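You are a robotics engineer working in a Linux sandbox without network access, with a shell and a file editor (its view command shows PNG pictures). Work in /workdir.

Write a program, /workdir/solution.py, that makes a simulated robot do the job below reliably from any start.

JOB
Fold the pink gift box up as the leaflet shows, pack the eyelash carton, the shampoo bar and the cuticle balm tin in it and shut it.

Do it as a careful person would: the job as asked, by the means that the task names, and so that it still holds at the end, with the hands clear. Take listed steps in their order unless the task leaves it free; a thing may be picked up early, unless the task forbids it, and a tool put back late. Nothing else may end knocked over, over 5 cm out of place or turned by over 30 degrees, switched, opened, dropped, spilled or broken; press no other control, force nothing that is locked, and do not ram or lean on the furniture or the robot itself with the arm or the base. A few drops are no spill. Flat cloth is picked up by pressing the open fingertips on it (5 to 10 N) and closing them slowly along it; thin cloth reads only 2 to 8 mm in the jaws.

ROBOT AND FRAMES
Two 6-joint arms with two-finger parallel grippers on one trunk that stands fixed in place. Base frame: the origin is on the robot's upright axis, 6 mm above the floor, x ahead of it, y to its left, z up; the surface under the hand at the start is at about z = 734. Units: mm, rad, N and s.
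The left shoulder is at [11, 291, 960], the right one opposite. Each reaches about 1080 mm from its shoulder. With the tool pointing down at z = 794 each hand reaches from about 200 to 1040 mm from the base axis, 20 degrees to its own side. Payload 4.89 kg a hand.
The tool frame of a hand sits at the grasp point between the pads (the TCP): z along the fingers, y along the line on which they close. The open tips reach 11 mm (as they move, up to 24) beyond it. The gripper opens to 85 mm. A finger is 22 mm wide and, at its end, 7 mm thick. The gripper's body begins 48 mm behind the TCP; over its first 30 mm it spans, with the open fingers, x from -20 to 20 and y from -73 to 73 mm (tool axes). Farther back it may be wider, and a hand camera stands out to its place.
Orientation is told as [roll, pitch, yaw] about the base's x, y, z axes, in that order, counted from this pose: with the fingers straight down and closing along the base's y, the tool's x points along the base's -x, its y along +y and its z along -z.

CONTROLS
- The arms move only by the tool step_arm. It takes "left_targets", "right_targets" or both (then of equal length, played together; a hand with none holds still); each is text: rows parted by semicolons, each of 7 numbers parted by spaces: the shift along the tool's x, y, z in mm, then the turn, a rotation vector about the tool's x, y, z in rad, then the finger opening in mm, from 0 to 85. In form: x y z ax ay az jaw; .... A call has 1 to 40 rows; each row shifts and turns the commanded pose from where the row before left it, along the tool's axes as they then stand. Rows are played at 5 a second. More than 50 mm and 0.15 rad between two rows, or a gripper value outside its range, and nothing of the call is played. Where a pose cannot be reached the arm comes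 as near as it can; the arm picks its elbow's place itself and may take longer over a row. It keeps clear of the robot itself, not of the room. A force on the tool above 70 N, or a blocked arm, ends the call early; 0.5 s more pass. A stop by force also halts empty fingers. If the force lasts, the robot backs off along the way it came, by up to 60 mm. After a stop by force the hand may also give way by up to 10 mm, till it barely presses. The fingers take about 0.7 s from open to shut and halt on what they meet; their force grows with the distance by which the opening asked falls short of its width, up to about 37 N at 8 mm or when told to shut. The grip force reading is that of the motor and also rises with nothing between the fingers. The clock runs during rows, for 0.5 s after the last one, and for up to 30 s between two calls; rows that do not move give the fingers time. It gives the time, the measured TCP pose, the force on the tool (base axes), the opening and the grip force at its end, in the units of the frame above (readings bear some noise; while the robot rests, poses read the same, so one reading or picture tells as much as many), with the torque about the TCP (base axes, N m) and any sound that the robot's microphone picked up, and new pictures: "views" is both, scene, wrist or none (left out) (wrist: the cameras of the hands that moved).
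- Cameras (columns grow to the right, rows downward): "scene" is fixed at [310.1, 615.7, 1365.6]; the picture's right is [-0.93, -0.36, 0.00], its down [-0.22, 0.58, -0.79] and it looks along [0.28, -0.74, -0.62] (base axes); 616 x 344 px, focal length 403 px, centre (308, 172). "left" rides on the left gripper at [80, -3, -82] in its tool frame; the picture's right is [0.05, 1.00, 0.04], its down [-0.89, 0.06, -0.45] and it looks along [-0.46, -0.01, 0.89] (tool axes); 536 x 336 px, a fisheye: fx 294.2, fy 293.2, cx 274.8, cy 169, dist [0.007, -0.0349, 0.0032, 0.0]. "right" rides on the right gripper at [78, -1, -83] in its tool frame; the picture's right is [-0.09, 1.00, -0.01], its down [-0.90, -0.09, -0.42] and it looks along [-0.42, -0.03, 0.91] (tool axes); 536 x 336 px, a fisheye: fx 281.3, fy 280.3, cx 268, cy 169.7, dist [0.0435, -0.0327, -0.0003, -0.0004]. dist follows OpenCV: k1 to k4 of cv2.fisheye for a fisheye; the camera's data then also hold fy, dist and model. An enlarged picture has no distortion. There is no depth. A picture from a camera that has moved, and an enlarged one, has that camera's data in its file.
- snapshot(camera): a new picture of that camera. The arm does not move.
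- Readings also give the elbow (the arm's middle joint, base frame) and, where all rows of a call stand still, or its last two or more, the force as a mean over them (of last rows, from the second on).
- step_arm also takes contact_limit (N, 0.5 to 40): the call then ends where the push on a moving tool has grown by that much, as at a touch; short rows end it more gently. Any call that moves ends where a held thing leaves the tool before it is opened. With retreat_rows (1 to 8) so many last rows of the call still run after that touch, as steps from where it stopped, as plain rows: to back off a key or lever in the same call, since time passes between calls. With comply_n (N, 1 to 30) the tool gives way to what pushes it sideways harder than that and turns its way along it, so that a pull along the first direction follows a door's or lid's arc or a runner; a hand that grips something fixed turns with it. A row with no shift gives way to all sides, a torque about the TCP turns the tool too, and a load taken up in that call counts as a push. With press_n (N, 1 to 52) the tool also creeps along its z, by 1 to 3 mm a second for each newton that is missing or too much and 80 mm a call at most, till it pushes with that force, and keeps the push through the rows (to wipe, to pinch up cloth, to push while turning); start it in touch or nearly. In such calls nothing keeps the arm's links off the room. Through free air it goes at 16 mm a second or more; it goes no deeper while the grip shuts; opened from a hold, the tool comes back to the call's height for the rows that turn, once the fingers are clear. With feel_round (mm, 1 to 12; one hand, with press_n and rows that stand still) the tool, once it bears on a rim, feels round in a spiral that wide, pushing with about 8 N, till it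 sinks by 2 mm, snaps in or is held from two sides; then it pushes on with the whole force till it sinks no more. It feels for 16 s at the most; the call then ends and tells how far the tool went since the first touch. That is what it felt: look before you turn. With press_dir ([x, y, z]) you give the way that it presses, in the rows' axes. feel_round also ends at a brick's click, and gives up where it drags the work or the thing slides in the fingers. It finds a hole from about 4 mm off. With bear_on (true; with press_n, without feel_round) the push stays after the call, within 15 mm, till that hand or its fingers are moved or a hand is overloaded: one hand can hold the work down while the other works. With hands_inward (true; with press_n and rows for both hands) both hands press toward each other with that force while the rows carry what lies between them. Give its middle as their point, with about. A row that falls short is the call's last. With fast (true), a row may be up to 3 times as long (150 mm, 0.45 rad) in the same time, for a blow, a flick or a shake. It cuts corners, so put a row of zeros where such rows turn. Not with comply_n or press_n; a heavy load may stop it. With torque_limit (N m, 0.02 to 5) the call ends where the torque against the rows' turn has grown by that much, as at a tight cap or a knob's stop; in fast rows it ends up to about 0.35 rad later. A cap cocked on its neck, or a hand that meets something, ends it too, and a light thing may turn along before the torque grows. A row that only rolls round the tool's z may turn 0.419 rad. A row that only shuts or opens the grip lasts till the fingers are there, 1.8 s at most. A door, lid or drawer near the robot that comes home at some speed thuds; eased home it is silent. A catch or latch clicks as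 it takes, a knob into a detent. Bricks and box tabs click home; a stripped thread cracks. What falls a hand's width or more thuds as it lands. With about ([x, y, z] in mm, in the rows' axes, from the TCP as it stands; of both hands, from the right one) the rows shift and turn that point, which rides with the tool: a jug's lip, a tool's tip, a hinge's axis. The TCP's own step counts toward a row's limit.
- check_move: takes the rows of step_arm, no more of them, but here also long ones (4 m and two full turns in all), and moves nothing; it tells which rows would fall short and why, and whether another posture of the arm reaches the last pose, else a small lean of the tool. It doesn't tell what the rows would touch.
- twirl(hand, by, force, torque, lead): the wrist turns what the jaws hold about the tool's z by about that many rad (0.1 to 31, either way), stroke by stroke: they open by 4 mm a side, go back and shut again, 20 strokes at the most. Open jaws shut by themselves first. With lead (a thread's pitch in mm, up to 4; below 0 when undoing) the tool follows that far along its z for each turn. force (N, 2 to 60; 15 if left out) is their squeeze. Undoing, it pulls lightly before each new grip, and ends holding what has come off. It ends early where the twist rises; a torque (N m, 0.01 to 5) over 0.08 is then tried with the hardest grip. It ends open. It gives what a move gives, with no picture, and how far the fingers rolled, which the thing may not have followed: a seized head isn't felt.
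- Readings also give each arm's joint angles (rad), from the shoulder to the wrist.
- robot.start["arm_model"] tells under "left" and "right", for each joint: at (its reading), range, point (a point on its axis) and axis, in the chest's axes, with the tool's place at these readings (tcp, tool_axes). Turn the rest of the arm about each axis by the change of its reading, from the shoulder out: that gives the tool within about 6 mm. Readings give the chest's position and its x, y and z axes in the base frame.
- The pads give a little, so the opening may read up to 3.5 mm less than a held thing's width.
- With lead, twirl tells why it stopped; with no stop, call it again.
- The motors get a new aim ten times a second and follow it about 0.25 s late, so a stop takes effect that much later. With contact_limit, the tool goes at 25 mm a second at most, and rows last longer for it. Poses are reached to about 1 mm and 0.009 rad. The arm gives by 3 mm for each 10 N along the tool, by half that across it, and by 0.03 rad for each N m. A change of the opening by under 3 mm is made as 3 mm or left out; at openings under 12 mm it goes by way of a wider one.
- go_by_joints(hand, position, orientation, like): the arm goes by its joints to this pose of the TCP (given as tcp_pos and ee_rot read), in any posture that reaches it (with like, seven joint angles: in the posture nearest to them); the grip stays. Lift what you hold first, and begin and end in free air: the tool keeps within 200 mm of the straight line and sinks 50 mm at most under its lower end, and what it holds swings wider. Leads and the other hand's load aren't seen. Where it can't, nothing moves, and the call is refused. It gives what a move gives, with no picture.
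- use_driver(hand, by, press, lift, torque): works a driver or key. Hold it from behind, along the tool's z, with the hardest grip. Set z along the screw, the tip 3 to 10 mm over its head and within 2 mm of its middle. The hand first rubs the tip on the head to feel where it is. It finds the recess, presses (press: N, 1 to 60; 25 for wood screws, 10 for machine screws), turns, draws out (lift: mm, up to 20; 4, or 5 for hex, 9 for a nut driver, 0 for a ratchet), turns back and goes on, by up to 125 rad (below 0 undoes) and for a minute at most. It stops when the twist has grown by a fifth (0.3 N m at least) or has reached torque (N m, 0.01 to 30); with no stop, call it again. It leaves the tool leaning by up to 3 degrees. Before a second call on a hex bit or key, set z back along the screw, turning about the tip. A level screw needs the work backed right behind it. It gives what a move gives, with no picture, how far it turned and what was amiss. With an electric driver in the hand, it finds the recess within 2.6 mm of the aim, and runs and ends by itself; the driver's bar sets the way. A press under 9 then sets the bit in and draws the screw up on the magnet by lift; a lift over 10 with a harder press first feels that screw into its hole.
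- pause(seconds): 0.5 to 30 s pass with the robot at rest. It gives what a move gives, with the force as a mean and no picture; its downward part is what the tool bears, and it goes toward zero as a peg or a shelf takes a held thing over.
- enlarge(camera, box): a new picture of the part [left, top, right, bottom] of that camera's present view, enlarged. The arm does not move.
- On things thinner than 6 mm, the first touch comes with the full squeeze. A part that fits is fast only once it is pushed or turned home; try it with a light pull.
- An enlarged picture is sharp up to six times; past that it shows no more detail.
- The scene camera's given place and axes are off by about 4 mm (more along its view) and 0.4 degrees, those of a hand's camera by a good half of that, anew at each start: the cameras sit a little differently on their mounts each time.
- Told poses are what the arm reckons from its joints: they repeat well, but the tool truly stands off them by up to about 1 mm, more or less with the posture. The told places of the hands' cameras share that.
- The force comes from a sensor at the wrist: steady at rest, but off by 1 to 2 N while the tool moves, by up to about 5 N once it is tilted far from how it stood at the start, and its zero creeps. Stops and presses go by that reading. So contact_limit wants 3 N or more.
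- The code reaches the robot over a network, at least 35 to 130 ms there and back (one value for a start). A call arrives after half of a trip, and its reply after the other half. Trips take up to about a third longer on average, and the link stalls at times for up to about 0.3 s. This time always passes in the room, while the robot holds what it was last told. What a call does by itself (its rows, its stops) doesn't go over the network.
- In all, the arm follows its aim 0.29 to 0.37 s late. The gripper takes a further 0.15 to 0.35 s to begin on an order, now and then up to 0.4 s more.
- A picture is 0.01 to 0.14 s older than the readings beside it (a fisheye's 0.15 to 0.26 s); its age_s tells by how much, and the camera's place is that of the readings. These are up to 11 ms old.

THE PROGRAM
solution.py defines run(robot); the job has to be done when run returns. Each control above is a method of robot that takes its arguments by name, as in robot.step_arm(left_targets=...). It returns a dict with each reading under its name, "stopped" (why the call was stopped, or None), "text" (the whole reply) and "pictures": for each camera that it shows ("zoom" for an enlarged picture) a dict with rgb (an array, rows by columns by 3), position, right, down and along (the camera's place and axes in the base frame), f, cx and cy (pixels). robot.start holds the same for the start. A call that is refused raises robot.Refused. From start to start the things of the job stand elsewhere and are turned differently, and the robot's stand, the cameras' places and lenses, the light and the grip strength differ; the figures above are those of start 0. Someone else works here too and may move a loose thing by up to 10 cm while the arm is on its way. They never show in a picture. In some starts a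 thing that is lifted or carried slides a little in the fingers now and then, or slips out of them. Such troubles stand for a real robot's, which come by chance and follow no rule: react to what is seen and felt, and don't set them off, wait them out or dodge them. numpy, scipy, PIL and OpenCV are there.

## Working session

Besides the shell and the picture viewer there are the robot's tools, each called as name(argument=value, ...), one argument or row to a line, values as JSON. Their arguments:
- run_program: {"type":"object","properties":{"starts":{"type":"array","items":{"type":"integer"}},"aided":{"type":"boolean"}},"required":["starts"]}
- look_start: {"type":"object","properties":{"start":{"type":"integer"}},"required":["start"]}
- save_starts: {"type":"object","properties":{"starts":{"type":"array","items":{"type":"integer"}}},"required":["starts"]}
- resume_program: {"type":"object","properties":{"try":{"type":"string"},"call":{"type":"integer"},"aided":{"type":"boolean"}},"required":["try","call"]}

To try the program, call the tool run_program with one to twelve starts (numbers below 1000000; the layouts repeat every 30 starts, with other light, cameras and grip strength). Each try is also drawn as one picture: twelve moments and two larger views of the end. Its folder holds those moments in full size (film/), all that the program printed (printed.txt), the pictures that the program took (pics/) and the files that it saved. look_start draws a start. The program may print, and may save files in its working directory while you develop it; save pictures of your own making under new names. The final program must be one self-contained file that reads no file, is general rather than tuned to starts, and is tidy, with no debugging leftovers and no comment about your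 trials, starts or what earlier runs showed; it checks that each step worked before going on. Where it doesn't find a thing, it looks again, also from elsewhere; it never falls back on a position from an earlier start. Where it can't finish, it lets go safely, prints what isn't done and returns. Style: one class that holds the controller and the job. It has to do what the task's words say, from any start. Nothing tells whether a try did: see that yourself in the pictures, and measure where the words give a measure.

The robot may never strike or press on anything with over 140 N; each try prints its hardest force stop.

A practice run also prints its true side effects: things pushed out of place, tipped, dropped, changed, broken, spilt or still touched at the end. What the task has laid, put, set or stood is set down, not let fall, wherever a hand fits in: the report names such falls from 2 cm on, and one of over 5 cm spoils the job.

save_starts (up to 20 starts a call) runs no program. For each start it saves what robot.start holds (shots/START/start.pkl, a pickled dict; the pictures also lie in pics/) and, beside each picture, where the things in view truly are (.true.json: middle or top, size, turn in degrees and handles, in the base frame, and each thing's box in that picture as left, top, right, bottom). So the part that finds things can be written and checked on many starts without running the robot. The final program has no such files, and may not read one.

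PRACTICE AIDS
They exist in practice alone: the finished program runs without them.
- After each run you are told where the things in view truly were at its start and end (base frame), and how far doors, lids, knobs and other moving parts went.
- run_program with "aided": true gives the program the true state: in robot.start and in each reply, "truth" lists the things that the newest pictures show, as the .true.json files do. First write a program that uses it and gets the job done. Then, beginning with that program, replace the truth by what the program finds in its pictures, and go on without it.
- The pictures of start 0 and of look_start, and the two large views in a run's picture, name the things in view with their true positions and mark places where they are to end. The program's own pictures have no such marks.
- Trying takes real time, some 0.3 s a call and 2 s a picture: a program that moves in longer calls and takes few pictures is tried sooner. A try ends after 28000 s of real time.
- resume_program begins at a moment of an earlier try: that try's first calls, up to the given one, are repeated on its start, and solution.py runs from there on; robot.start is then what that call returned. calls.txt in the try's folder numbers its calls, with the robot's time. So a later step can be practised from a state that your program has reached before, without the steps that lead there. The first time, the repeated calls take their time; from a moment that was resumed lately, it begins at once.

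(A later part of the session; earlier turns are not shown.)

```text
truly, at the start (base frame, mm): pink gift box middle [566.0, -2.0, 751.0], turned -72.0 degrees; eyelash carton middle [479.0, -273.0, 764.0], turned -138.0 degrees; pink gift box inside top [569.0, -1.0, 753.0], turned -72.0 degrees; shampoo bar middle [544.0, -312.0, 765.0], turned 135.0 degrees; cuticle balm tin middle [618.0, -364.0, 765.0], turned 21.0 degrees; pink gift box left outer wall middle [527.0, 115.0, 751.0], turned to -0.0 degrees (shut 90.0, open 0.0); pink gift box left back ear middle [608.0, 131.0, 751.0], turned to 0.0 degrees (shut 90.0, open 0.0); pink gift box left wall top middle [517.0, 146.0, 751.0], turned to 0.0 degrees (shut 90.0, open 0.0); gift goods board middle [542.0, -316.0, 753.0], turned 66.0 degrees; pink gift box back wall middle [645.0, 24.0, 751.0], turned to -0.0 degrees (shut 90.0, open 0.0); pink gift box left front ear middle [452.0, 80.0, 751.0], turned to -0.0 degrees (shut 90.0, open 0.0); pink gift box left inner wall middle [507.0, 176.0, 751.0], turned to 0.0 degrees (shut 90.0, open 0.0); pink gift box front wall middle [487.0, -28.0, 751.0], turned to 0.0 degrees (shut 90.0, open 0.0); pink gift box left lid wing middle [691.0, 148.0, 751.0], turned to 0.0 degrees (shut 90.0, open 0.0); pink gift box lid middle [723.0, 50.0, 751.0], turned to -0.0 degrees (shut 90.0, open 0.0); pink gift box right outer wall middle [604.0, -119.0, 751.0], turned to -0.0 degrees (shut 90.0, open 0.0)
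truly, at the end (base frame, mm): pink gift box middle [578.0, -1.0, 751.0], turned -72.0 degrees; eyelash carton middle [580.0, -2.0, 761.0], turned -73.0 degrees; pink gift box inside top [582.0, 1.0, 753.0], turned -72.0 degrees; shampoo bar middle [585.0, -25.0, 779.0], turned -163.0 degrees; cuticle balm tin middle [573.0, 31.0, 778.0], turned 84.0 degrees; pink gift box left wall top middle [551.0, 85.0, 810.0], turned to 93.0 degrees (shut 90.0, open 0.0); pink gift box right wall top middle [606.0, -87.0, 810.0], turned to 93.5 degrees (shut 90.0, open 0.0); pink gift box left front ear middle [522.0, 76.0, 780.0], turned to 89.5 degrees (shut 90.0, open 0.0); pink gift box left outer wall middle [550.0, 88.0, 781.0], turned to 89.5 degrees (shut 90.0, open 0.0); pink gift box right front ear middle [577.0, -96.0, 780.0], turned to 89.5 degrees (shut 90.0, open 0.0); pink gift box right outer wall middle [607.0, -90.0, 781.0], turned to 89.5 degrees (shut 90.0, open 0.0); pink gift box left inner wall middle [552.0, 82.0, 781.0], turned to 86.3 degrees (shut 90.0, open 0.0); pink gift box left lid wing middle [555.0, 76.0, 787.0], turned to 94.2 degrees (shut 90.0, open 0.0); pink gift box right inner wall middle [605.0, -83.0, 781.0], turned to 85.8 degrees (shut 90.0, open 0.0); pink gift box right lid wing middle [604.0, -78.0, 786.0], turned to 91.8 degrees (shut 90.0, open 0.0); pink gift box left back ear middle [579.0, 94.0, 779.0], turned to 89.5 degrees (shut 90.0, open 0.0)
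truly, parts that move: pink gift box left outer wall turns from 90 (shut) to 0 (open) degrees: -0 at the start, -0 to 90.5 on the way, 89.5 at the end; pink gift box left back ear turns from 90 (shut) to 0 (open) degrees: 0 at the start, -27.9 to 150.9 on the way, 89.5 at the end; pink gift box left wall top turns from 90 (shut) to 0 (open) degrees: 0 at the start, -0.1 to 98.6 on the way, 93 at the end; pink gift box back wall turns from 90 (shut) to 0 (open) degrees: -0 at the start, -0 to 146.6 on the way, 91 at the end; pink gift box left front ear turns from 90 (shut) to 0 (open) degrees: -0 at the start, -31 to 152.3 on the way, 89.5 at the end; pink gift box left inner wall turns from 90 (shut) to 0 (open) degrees: 0 at the start, 0 to 109.2 on the way, 86.3 at the end; pink gift box front wall turns from 90 (shut) to 0 (open) degrees: 0 at the start, 0 to 147.7 on the way, 89.4 at the end; pink gift box left lid wing turns from 90 (shut) to 0 (open) degrees: 0 at the start, 0 to 160.4 on the way, 94.2 at the end
The box is folded, packed and shut.

start 174011: the program ran to its end; ended at 1010 s after 528 calls; force stops 0; side effects: none; picture: runs/084_start174011/film.png
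truly, at the start (base frame, mm): pink gift box middle [550.0, 345.0, 750.0], turned -96.0 degrees; eyelash carton middle [667.0, -172.0, 762.0], turned 57.0 degrees; pink gift box inside top [554.0, 344.0, 751.0], turned -96.0 degrees; shampoo bar middle [602.0, -151.0, 763.0], turned 52.0 degrees; cuticle balm tin middle [566.0, -84.0, 763.0], turned -72.0 degrees; pink gift box back wall middle [633.0, 335.0, 750.0], turned to -0.0 degrees (shut 90.0, open 0.0); gift goods board middle [611.0, -133.0, 751.0], turned -132.0 degrees; pink gift box left back ear middle [644.0, 449.0, 750.0], turned to 0.0 degrees (shut 90.0, open 0.0); pink gift box left outer wall middle [563.0, 467.0, 750.0], turned to -0.0 degrees (shut 90.0, open 0.0); pink gift box lid middle [714.0, 326.0, 750.0], turned to -0.0 degrees (shut 90.0, open 0.0); pink gift box front wall middle [467.0, 354.0, 750.0], turned to 0.0 degrees (shut 90.0, open 0.0); pink gift box right back ear middle [619.0, 223.0, 750.0], turned to 0.0 degrees (shut 90.0, open 0.0); pink gift box right outer wall middle [536.0, 222.0, 750.0], turned to -0.0 degrees (shut 90.0, open 0.0); pink gift box left wall top middle [567.0, 499.0, 750.0], turned to 0.0 degrees (shut 90.0, open 0.0); pink gift box left lid wing middle [726.0, 429.0, 750.0], turned to 0.0 degrees (shut 90.0, open 0.0); pink gift box left front ear middle [480.0, 466.0, 750.0], turned to -0.0 degrees (shut 90.0, open 0.0)
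truly, at the end (base frame, mm): pink gift box middle [562.0, 347.0, 750.0], turned -98.0 degrees; eyelash carton middle [565.0, 352.0, 759.0], turned 82.0 degrees; pink gift box inside top [566.0, 346.0, 751.0], turned -98.0 degrees; shampoo bar middle [561.0, 322.0, 775.0], turned -9.0 degrees; cuticle balm tin middle [573.0, 379.0, 775.0], turned -58.0 degrees; pink gift box left wall top middle [575.0, 436.0, 808.0], turned to 93.6 degrees (shut 90.0, open 0.0); pink gift box right wall top middle [549.0, 258.0, 808.0], turned to 92.6 degrees (shut 90.0, open 0.0); pink gift box left front ear middle [544.0, 441.0, 778.0], turned to 89.5 degrees (shut 90.0, open 0.0); pink gift box right front ear middle [519.0, 262.0, 778.0], turned to 89.5 degrees (shut 90.0, open 0.0); pink gift box left outer wall middle [575.0, 440.0, 779.0], turned to 89.5 degrees (shut 90.0, open 0.0); pink gift box right outer wall middle [549.0, 254.0, 779.0], turned to 89.5 degrees (shut 90.0, open 0.0); pink gift box left inner wall middle [574.0, 432.0, 779.0], turned to 85.7 degrees (shut 90.0, open 0.0); pink gift box right inner wall middle [550.0, 261.0, 779.0], turned to 86.7 degrees (shut 90.0, open 0.0); pink gift box left lid wing middle [574.0, 426.0, 785.0], turned to 94.6 degrees (shut 90.0, open 0.0); pink gift box right lid wing middle [551.0, 267.0, 785.0], turned to 92.6 degrees (shut 90.0, open 0.0); pink gift box left back ear middle [604.0, 432.0, 777.0], turned to 89.5 degrees (shut 90.0, open 0.0)
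truly, parts that move: pink gift box back wall turns from 90 (shut) to 0 (open) degrees: -0 at the start, -0 to 146.7 on the way, 91 at the end; pink gift box left back ear turns from 90 (shut) to 0 (open) degrees: 0 at the start, -27.9 to 147.8 on the way, 89.5 at the end; pink gift box left outer wall turns from 90 (shut) to 0 (open) degrees: -0 at the start, -0 to 90.5 on the way, 89.5 at the end; pink gift box lid turns from 90 (shut) to 0 (open) degrees: -0 at the start, -48.4 to 91.4 on the way, 91.4 at the end; pink gift box front wall turns from 90 (shut) to 0 (open) degrees: 0 at the start, 0 to 148.2 on the way, 89.3 at the end; pink gift box right back ear turns from 90 (shut) to 0 (open) degrees: 0 at the start, -27.9 to 149.5 on the way, 89.5 at the end; pink gift box right outer wall turns from 90 (shut) to 0 (open) degrees: -0 at the start, -0 to 90.5 on the way, 89.5 at the end; pink gift box left wall top turns from 90 (shut) to 0 (open) degrees: 0 at the start, -0.4 to 98.3 on the way, 93.6 at the end
The box is folded, packed and shut.

start 177013: the program ran to its end; ended at 1086 s after 589 calls; force stops 1, the hardest at 70 N; side effects: none; picture: runs/084_start177013/film.png
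truly, at the start (base frame, mm): pink gift box middle [414.0, 444.0, 737.0], turned -111.0 degrees; eyelash carton middle [671.0, -71.0, 751.0], turned 4.0 degrees; pink gift box inside top [417.0, 443.0, 739.0], turned -111.0 degrees; shampoo bar middle [653.0, 6.0, 752.0], turned -80.0 degrees; cuticle balm tin middle [657.0, 106.0, 752.0], turned 27.0 degrees; pink gift box left back ear middle [531.0, 521.0, 737.0], turned to 0.0 degrees (shut 90.0, open 0.0); pink gift box left wall top middle [470.0, 589.0, 737.0], turned to 0.0 degrees (shut 90.0, open 0.0); pink gift box left outer wall middle [458.0, 559.0, 737.0], turned to -0.0 degrees (shut 90.0, open 0.0); pink gift box left inner wall middle [481.0, 620.0, 737.0], turned to 0.0 degrees (shut 90.0, open 0.0); pink gift box left lid wing middle [606.0, 481.0, 737.0], turned to 0.0 degrees (shut 90.0, open 0.0); pink gift box back wall middle [492.0, 414.0, 737.0], turned to -0.0 degrees (shut 90.0, open 0.0); gift goods board middle [668.0, 15.0, 739.0], turned -174.0 degrees; pink gift box left front ear middle [378.0, 580.0, 737.0], turned to -0.0 degrees (shut 90.0, open 0.0); pink gift box lid middle [568.0, 385.0, 737.0], turned to -0.0 degrees (shut 90.0, open 0.0); pink gift box front wall middle [336.0, 474.0, 737.0], turned to 0.0 degrees (shut 90.0, open 0.0); pink gift box tuck flap middle [641.0, 356.0, 737.0], turned to -0.0 degrees (shut 90.0, open 0.0)
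truly, at the end (base frame, mm): pink gift box middle [520.0, 393.0, 737.0], turned -109.0 degrees; eyelash carton middle [523.0, 399.0, 747.0], turned 70.0 degrees; pink gift box inside top [524.0, 392.0, 739.0], turned -109.0 degrees; shampoo bar middle [512.0, 369.0, 765.0], turned 161.0 degrees; cuticle balm tin middle [536.0, 422.0, 765.0], turned 23.0 degrees; pink gift box left wall top middle [550.0, 478.0, 796.0], turned to 93.6 degrees (shut 90.0, open 0.0); pink gift box right wall top middle [491.0, 308.0, 796.0], turned to 92.7 degrees (shut 90.0, open 0.0); pink gift box left front ear middle [521.0, 488.0, 766.0], turned to 89.5 degrees (shut 90.0, open 0.0); pink gift box right front ear middle [462.0, 318.0, 766.0], turned to 89.5 degrees (shut 90.0, open 0.0); pink gift box left outer wall middle [551.0, 481.0, 767.0], turned to 89.5 degrees (shut 90.0, open 0.0); pink gift box right outer wall middle [490.0, 305.0, 767.0], turned to 89.5 degrees (shut 90.0, open 0.0); pink gift box left inner wall middle [549.0, 475.0, 767.0], turned to 85.7 degrees (shut 90.0, open 0.0); pink gift box left lid wing middle [548.0, 469.0, 773.0], turned to 92.8 degrees (shut 90.0, open 0.0); pink gift box right inner wall middle [492.0, 312.0, 767.0], turned to 86.6 degrees (shut 90.0, open 0.0); pink gift box right lid wing middle [494.0, 316.0, 773.0], turned to 91.2 degrees (shut 90.0, open 0.0); pink gift box left back ear middle [578.0, 468.0, 765.0], turned to 89.5 degrees (shut 90.0, open 0.0)
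truly, parts that move: pink gift box left back ear turns from 90 (shut) to 0 (open) degrees: 0 at the start, -24.5 to 148.1 on the way, 89.5 at the end; pink gift box left wall top turns from 90 (shut) to 0 (open) degrees: 0 at the start, -0.3 to 97.6 on the way, 93.6 at the end; pink gift box left outer wall turns from 90 (shut) to 0 (open) degrees: -0 at the start, -0 to 90.5 on the way, 89.5 at the end; pink gift box left inner wall turns from 90 (shut) to 0 (open) degrees: 0 at the start, 0 to 108.3 on the way, 85.7 at the end; pink gift box left lid wing turns from 90 (shut) to 0 (open) degrees: 0 at the start, -0.3 to 157.7 on the way, 92.8 at the end; pink gift box back wall turns from 90 (shut) to 0 (open) degrees: -0 at the start, -0 to 145.3 on the way, 91.1 at the end; pink gift box left front ear turns from 90 (shut) to 0 (open) degrees: -0 at the start, -34.2 to 153.4 on the way, 89.5 at the end; pink gift box lid turns from 90 (shut) to 0 (open) degrees: -0 at the start, -47.8 to 91.3 on the way, 91.3 at the end
The box is folded, packed and shut.

start 180015: the program ran to its end; ended at 1003 s after 525 calls; force stops 0; side effects: none; picture: runs/084_start180015/film.png
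truly, at the start (base frame, mm): pink gift box middle [564.0, 13.0, 739.0], turned -57.0 degrees; eyelash carton middle [571.0, -372.0, 751.0], turned -174.0 degrees; pink gift box inside top [567.0, 15.0, 740.0], turned -57.0 degrees; shampoo bar middle [524.0, -285.0, 753.0], turned -8.0 degrees; cuticle balm tin middle [493.0, -221.0, 751.0], turned 109.0 degrees; pink gift box back wall middle [634.0, 58.0, 739.0], turned to -0.0 degrees (shut 90.0, open 0.0); gift goods board middle [546.0, -301.0, 740.0], turned -155.0 degrees; pink gift box left outer wall middle [498.0, 117.0, 739.0], turned to -0.0 degrees (shut 90.0, open 0.0); pink gift box front wall middle [493.0, -31.0, 739.0], turned to 0.0 degrees (shut 90.0, open 0.0); pink gift box left back ear middle [572.0, 153.0, 739.0], turned to 0.0 degrees (shut 90.0, open 0.0); pink gift box left wall top middle [480.0, 145.0, 739.0], turned to 0.0 degrees (shut 90.0, open 0.0); pink gift box left front ear middle [433.0, 65.0, 739.0], turned to -0.0 degrees (shut 90.0, open 0.0); pink gift box lid middle [703.0, 102.0, 739.0], turned to -0.0 degrees (shut 90.0, open 0.0); pink gift box left inner wall middle [463.0, 172.0, 739.0], turned to 0.0 degrees (shut 90.0, open 0.0); pink gift box right outer wall middle [630.0, -90.0, 739.0], turned to -0.0 degrees (shut 90.0, open 0.0); pink gift box right back ear middle [694.0, -38.0, 739.0], turned to 0.0 degrees (shut 90.0, open 0.0)
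truly, at the end (base frame, mm): pink gift box middle [575.0, 19.0, 739.0], turned -57.0 degrees; eyelash carton middle [576.0, 18.0, 748.0], turned -58.0 degrees; pink gift box inside top [578.0, 21.0, 740.0], turned -57.0 degrees; shampoo bar middle [588.0, -1.0, 766.0], turned 32.0 degrees; cuticle balm tin middle [562.0, 48.0, 764.0], turned 170.0 degrees; pink gift box left wall top middle [526.0, 95.0, 797.0], turned to 92.6 degrees (shut 90.0, open 0.0); pink gift box right wall top middle [623.0, -57.0, 798.0], turned to 92.0 degrees (shut 90.0, open 0.0); pink gift box left front ear middle [500.0, 79.0, 767.0], turned to 89.5 degrees (shut 90.0, open 0.0); pink gift box right front ear middle [598.0, -73.0, 767.0], turned to 89.5 degrees (shut 90.0, open 0.0); pink gift box right outer wall middle [625.0, -60.0, 768.0], turned to 89.5 degrees (shut 90.0, open 0.0); pink gift box left outer wall middle [524.0, 98.0, 768.0], turned to 89.5 degrees (shut 90.0, open 0.0); pink gift box right inner wall middle [621.0, -54.0, 768.0], turned to 87.3 degrees (shut 90.0, open 0.0); pink gift box left inner wall middle [528.0, 92.0, 768.0], turned to 86.7 degrees (shut 90.0, open 0.0); pink gift box left lid wing middle [532.0, 88.0, 774.0], turned to 91.5 degrees (shut 90.0, open 0.0); pink gift box right lid wing middle [619.0, -49.0, 774.0], turned to 91.8 degrees (shut 90.0, open 0.0); pink gift box right back ear middle [648.0, -41.0, 766.0], turned to 89.5 degrees (shut 90.0, open 0.0)
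truly, parts that move: pink gift box back wall turns from 90 (shut) to 0 (open) degrees: -0 at the start, -0 to 146.1 on the way, 91.1 at the end; pink gift box left outer wall turns from 90 (shut) to 0 (open) degrees: -0 at the start, -0 to 90.4 on the way, 89.5 at the end; pink gift box front wall turns from 90 (shut) to 0 (open) degrees: 0 at the start, 0 to 148.4 on the way, 89.3 at the end; pink gift box left back ear turns from 90 (shut) to 0 (open) degrees: 0 at the start, -26.9 to 147.9 on the way, 90 at the end; pink gift box left wall top turns from 90 (shut) to 0 (open) degrees: 0 at the start, -0.4 to 98.6 on the way, 92.6 at the end; pink gift box left front ear turns from 90 (shut) to 0 (open) degrees: -0 at the start, -34.1 to 151.1 on the way, 89.5 at the end; pink gift box lid turns from 90 (shut) to 0 (open) degrees: -0 at the start, -46.8 to 91.3 on the way, 91.3 at the end; pink gift box left inner wall turns from 90 (shut) to 0 (open) degrees: 0 at the start, 0 to 108.4 on the way, 86.7 at the end
The box is folded, packed and shut.

start 183016: the program ran to its end; ended at 1011 s after 537 calls; force stops 0; side effects: none; picture: runs/084_start183016/film.png
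truly, at the start (base frame, mm): pink gift box middle [627.0, 119.0, 740.0], turned -88.0 degrees; eyelash carton middle [752.0, -147.0, 753.0], turned -173.0 degrees; pink gift box inside top [631.0, 119.0, 742.0], turned -88.0 degrees; shampoo bar middle [760.0, -217.0, 754.0], turned -5.0 degrees; cuticle balm tin middle [792.0, -305.0, 754.0], turned -166.0 degrees; pink gift box left outer wall middle [623.0, 241.0, 740.0], turned to -0.0 degrees (shut 90.0, open 0.0); pink gift box left wall top middle [622.0, 274.0, 740.0], turned to 0.0 degrees (shut 90.0, open 0.0); pink gift box left front ear middle [542.0, 229.0, 740.0], turned to -0.0 degrees (shut 90.0, open 0.0); pink gift box left inner wall middle [621.0, 307.0, 740.0], turned to 0.0 degrees (shut 90.0, open 0.0); pink gift box left back ear middle [706.0, 235.0, 740.0], turned to 0.0 degrees (shut 90.0, open 0.0); pink gift box front wall middle [544.0, 116.0, 740.0], turned to 0.0 degrees (shut 90.0, open 0.0); pink gift box back wall middle [711.0, 121.0, 740.0], turned to -0.0 degrees (shut 90.0, open 0.0); pink gift box left lid wing middle [790.0, 228.0, 740.0], turned to 0.0 degrees (shut 90.0, open 0.0); gift goods board middle [764.0, -232.0, 742.0], turned 14.0 degrees; pink gift box lid middle [793.0, 124.0, 740.0], turned to -0.0 degrees (shut 90.0, open 0.0); pink gift box right front ear middle [549.0, 2.0, 740.0], turned to -0.0 degrees (shut 90.0, open 0.0)
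truly, at the end (base frame, mm): pink gift box middle [641.0, 118.0, 740.0], turned -91.0 degrees; eyelash carton middle [640.0, 121.0, 750.0], turned -92.0 degrees; pink gift box inside top [645.0, 118.0, 742.0], turned -91.0 degrees; shampoo bar middle [643.0, 95.0, 768.0], turned -2.0 degrees; cuticle balm tin middle [650.0, 153.0, 767.0], turned -121.0 degrees; pink gift box right wall top middle [639.0, 28.0, 799.0], turned to 93.6 degrees (shut 90.0, open 0.0); pink gift box left wall top middle [642.0, 209.0, 799.0], turned to 93.3 degrees (shut 90.0, open 0.0); pink gift box right front ear middle [608.0, 29.0, 769.0], turned to 89.5 degrees (shut 90.0, open 0.0); pink gift box left front ear middle [612.0, 209.0, 769.0], turned to 89.5 degrees (shut 90.0, open 0.0); pink gift box right outer wall middle [639.0, 25.0, 770.0], turned to 89.5 degrees (shut 90.0, open 0.0); pink gift box left outer wall middle [643.0, 212.0, 770.0], turned to 89.5 degrees (shut 90.0, open 0.0); pink gift box right inner wall middle [639.0, 32.0, 770.0], turned to 85.7 degrees (shut 90.0, open 0.0); pink gift box right lid wing middle [640.0, 37.0, 775.0], turned to 92.1 degrees (shut 90.0, open 0.0); pink gift box left inner wall middle [642.0, 205.0, 770.0], turned to 86.0 degrees (shut 90.0, open 0.0); pink gift box left lid wing middle [643.0, 199.0, 775.0], turned to 92.4 degrees (shut 90.0, open 0.0); pink gift box right back ear middle [668.0, 28.0, 768.0], turned to 89.5 degrees (shut 90.0, open 0.0)
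truly, parts that move: pink gift box left outer wall turns from 90 (shut) to 0 (open) degrees: -0 at the start, -0 to 90.5 on the way, 89.5 at the end; pink gift box left wall top turns from 90 (shut) to 0 (open) degrees: 0 at the start, -0.1 to 98.5 on the way, 93.3 at the end; pink gift box left front ear turns from 90 (shut) to 0 (open) degrees: -0 at the start, -47.2 to 153 on the way, 89.5 at the end; pink gift box left inner wall turns from 90 (shut) to 0 (open) degrees: 0 at the start, 0 to 109.5 on the way, 86 at the end; pink gift box left back ear turns from 90 (shut) to 0 (open) degrees: 0 at the start, -26.5 to 148.8 on the way, 89.5 at the end; pink gift box front wall turns from 90 (shut) to 0 (open) degrees: 0 at the start, 0 to 151.6 on the way, 89.2 at the end; pink gift box back wall turns from 90 (shut) to 0 (open) degrees: -0 at the start, -0 to 145.9 on the way, 91.1 at the end; pink gift box left lid wing turns from 90 (shut) to 0 (open) degrees: 0 at the start, -0.4 to 156.4 on the way, 92.4 at the end
The box is folded, packed and shut.

start 186018: the program ran to its end; ended at 984 s after 526 calls; force stops 0; side effects: none; picture: runs/084_start186018/film.png
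truly, at the start (base frame, mm): pink gift box middle [744.0, 232.0, 740.0], turned -106.0 degrees; eyelash carton middle [775.0, -252.0, 753.0], turned 62.0 degrees; pink gift box inside top [748.0, 231.0, 742.0], turned -106.0 degrees; shampoo bar middle [687.0, -209.0, 754.0], turned -69.0 degrees; cuticle balm tin middle [578.0, -186.0, 754.0], turned 79.0 degrees; pink gift box right front ear middle [634.0, 145.0, 740.0], turned to -0.0 degrees (shut 90.0, open 0.0); pink gift box front wall middle [664.0, 255.0, 740.0], turned to 0.0 degrees (shut 90.0, open 0.0); pink gift box right outer wall middle [711.0, 113.0, 740.0], turned to -0.0 degrees (shut 90.0, open 0.0); pink gift box right wall top middle [702.0, 82.0, 740.0], turned to 0.0 degrees (shut 90.0, open 0.0); gift goods board middle [679.0, -226.0, 742.0], turned -109.0 degrees; pink gift box right inner wall middle [693.0, 51.0, 740.0], turned to 0.0 degrees (shut 90.0, open 0.0); pink gift box left front ear middle [697.0, 364.0, 740.0], turned to -0.0 degrees (shut 90.0, open 0.0); pink gift box right back ear middle [792.0, 100.0, 740.0], turned to 0.0 degrees (shut 90.0, open 0.0); pink gift box back wall middle [825.0, 209.0, 740.0], turned to -0.0 degrees (shut 90.0, open 0.0); pink gift box left outer wall middle [778.0, 350.0, 740.0], turned to -0.0 degrees (shut 90.0, open 0.0); pink gift box left wall top middle [787.0, 382.0, 740.0], turned to 0.0 degrees (shut 90.0, open 0.0)
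truly, at the end (base frame, mm): pink gift box middle [758.0, 230.0, 740.0], turned -108.0 degrees; eyelash carton middle [763.0, 234.0, 750.0], turned 72.0 degrees; pink gift box inside top [761.0, 229.0, 742.0], turned -108.0 degrees; shampoo bar middle [752.0, 205.0, 767.0], turned -19.0 degrees; cuticle balm tin middle [773.0, 258.0, 767.0], turned 93.0 degrees; pink gift box left wall top middle [785.0, 316.0, 799.0], turned to 93.6 degrees (shut 90.0, open 0.0); pink gift box right wall top middle [730.0, 144.0, 799.0], turned to 92.2 degrees (shut 90.0, open 0.0); pink gift box left front ear middle [756.0, 325.0, 769.0], turned to 89.5 degrees (shut 90.0, open 0.0); pink gift box left outer wall middle [786.0, 319.0, 770.0], turned to 89.5 degrees (shut 90.0, open 0.0); pink gift box right front ear middle [701.0, 153.0, 769.0], turned to 89.5 degrees (shut 90.0, open 0.0); pink gift box right outer wall middle [729.0, 141.0, 770.0], turned to 89.5 degrees (shut 90.0, open 0.0); pink gift box left inner wall middle [784.0, 312.0, 770.0], turned to 85.7 degrees (shut 90.0, open 0.0); pink gift box left lid wing middle [783.0, 307.0, 776.0], turned to 92.3 degrees (shut 90.0, open 0.0); pink gift box right lid wing middle [734.0, 151.0, 776.0], turned to 89.7 degrees (shut 90.0, open 0.0); pink gift box right inner wall middle [731.0, 147.0, 770.0], turned to 87.1 degrees (shut 90.0, open 0.0); pink gift box left back ear middle [813.0, 307.0, 768.0], turned to 89.5 degrees (shut 90.0, open 0.0)
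truly, parts that move: pink gift box right front ear turns from 90 (shut) to 0 (open) degrees: -0 at the start, -44.5 to 151.2 on the way, 89.5 at the end; pink gift box front wall turns from 90 (shut) to 0 (open) degrees: 0 at the start, 0 to 150.9 on the way, 89.4 at the end; pink gift box right outer wall turns from 90 (shut) to 0 (open) degrees: -0 at the start, -0 to 90.4 on the way, 89.5 at the end; pink gift box right wall top turns from 90 (shut) to 0 (open) degrees: 0 at the start, -0.3 to 98.9 on the way, 92.2 at the end; pink gift box right inner wall turns from 90 (shut) to 0 (open) degrees: 0 at the start, 0 to 108.4 on the way, 87.1 at the end; pink gift box left front ear turns from 90 (shut) to 0 (open) degrees: -0 at the start, -44.5 to 152.7 on the way, 89.5 at the end; pink gift box right back ear turns from 90 (shut) to 0 (open) degrees: 0 at the start, -27.3 to 149.8 on the way, 89.5 at the end; pink gift box back wall turns from 90 (shut) to 0 (open) degrees: -0 at the start, -0 to 146.2 on the way, 91 at the end
The box is folded, packed and shut.

start 189019: the program ran to its end; ended at 1044 s after 537 calls; force stops 0; side effects: none; picture: runs/084_start189019/film.png
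truly, at the start (base frame, mm): pink gift box middle [706.0, 294.0, 732.0], turned -106.0 degrees; eyelash carton middle [634.0, -67.0, 746.0], turned 162.0 degrees; pink gift box inside top [709.0, 293.0, 734.0], turned -106.0 degrees; shampoo bar middle [709.0, -106.0, 747.0], turned -118.0 degrees; cuticle balm tin middle [789.0, -108.0, 746.0], turned -172.0 degrees; gift goods board middle [716.0, -88.0, 734.0], turned 76.0 degrees; pink gift box front wall middle [625.0, 317.0, 732.0], turned to 0.0 degrees (shut 90.0, open 0.0); pink gift box right front ear middle [595.0, 207.0, 732.0], turned to -0.0 degrees (shut 90.0, open 0.0); pink gift box right outer wall middle [672.0, 176.0, 732.0], turned to -0.0 degrees (shut 90.0, open 0.0); pink gift box right wall top middle [663.0, 144.0, 732.0], turned to 0.0 degrees (shut 90.0, open 0.0); pink gift box left front ear middle [658.0, 426.0, 732.0], turned to -0.0 degrees (shut 90.0, open 0.0); pink gift box right inner wall middle [654.0, 113.0, 732.0], turned to 0.0 degrees (shut 90.0, open 0.0); pink gift box left outer wall middle [739.0, 412.0, 732.0], turned to -0.0 degrees (shut 90.0, open 0.0); pink gift box right back ear middle [753.0, 162.0, 732.0], turned to 0.0 degrees (shut 90.0, open 0.0); pink gift box back wall middle [786.0, 271.0, 732.0], turned to -0.0 degrees (shut 90.0, open 0.0); pink gift box left wall top middle [748.0, 444.0, 732.0], turned to 0.0 degrees (shut 90.0, open 0.0)
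truly, at the end (base frame, mm): pink gift box middle [718.0, 297.0, 732.0], turned -108.0 degrees; eyelash carton middle [722.0, 307.0, 742.0], turned -108.0 degrees; pink gift box inside top [722.0, 296.0, 734.0], turned -108.0 degrees; shampoo bar middle [709.0, 276.0, 761.0], turned 162.0 degrees; cuticle balm tin middle [731.0, 327.0, 760.0], turned -156.0 degrees; pink gift box right wall top middle [690.0, 211.0, 791.0], turned to 94.0 degrees (shut 90.0, open 0.0); pink gift box left wall top middle [745.0, 383.0, 791.0], turned to 93.1 degrees (shut 90.0, open 0.0); pink gift box right front ear middle [661.0, 221.0, 761.0], turned to 89.5 degrees (shut 90.0, open 0.0); pink gift box left front ear middle [716.0, 393.0, 761.0], turned to 89.5 degrees (shut 90.0, open 0.0); pink gift box right outer wall middle [689.0, 208.0, 762.0], turned to 89.5 degrees (shut 90.0, open 0.0); pink gift box left outer wall middle [746.0, 387.0, 762.0], turned to 89.5 degrees (shut 90.0, open 0.0); pink gift box right inner wall middle [692.0, 215.0, 762.0], turned to 85.3 degrees (shut 90.0, open 0.0); pink gift box right lid wing middle [694.0, 220.0, 767.0], turned to 91.8 degrees (shut 90.0, open 0.0); pink gift box left inner wall middle [744.0, 380.0, 762.0], turned to 86.1 degrees (shut 90.0, open 0.0); pink gift box left lid wing middle [743.0, 374.0, 767.0], turned to 92.8 degrees (shut 90.0, open 0.0); pink gift box right back ear middle [719.0, 202.0, 760.0], turned to 89.5 degrees (shut 90.0, open 0.0)
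truly, parts that move: pink gift box front wall turns from 90 (shut) to 0 (open) degrees: 0 at the start, 0 to 148.4 on the way, 89.3 at the end; pink gift box right front ear turns from 90 (shut) to 0 (open) degrees: -0 at the start, -33.9 to 153.7 on the way, 89.5 at the end; pink gift box right outer wall turns from 90 (shut) to 0 (open) degrees: -0 at the start, -0 to 90.5 on the way, 89.5 at the end; pink gift box right wall top turns from 90 (shut) to 0 (open) degrees: 0 at the start, -0.2 to 98.4 on the way, 94 at the end; pink gift box left front ear turns from 90 (shut) to 0 (open) degrees: -0 at the start, -33.9 to 152.1 on the way, 89.5 at the end; pink gift box right inner wall turns from 90 (shut) to 0 (open) degrees: 0 at the start, 0 to 110.1 on the way, 85.3 at the end; pink gift box left outer wall turns from 90 (shut) to 0 (open) degrees: -0 at the start, -0 to 90.4 on the way, 89.5 at the end; pink gift box right back ear turns from 90 (shut) to 0 (open) degrees: 0 at the start, -26.3 to 147.6 on the way, 89.5 at the end
The box is folded, packed and shut.
```

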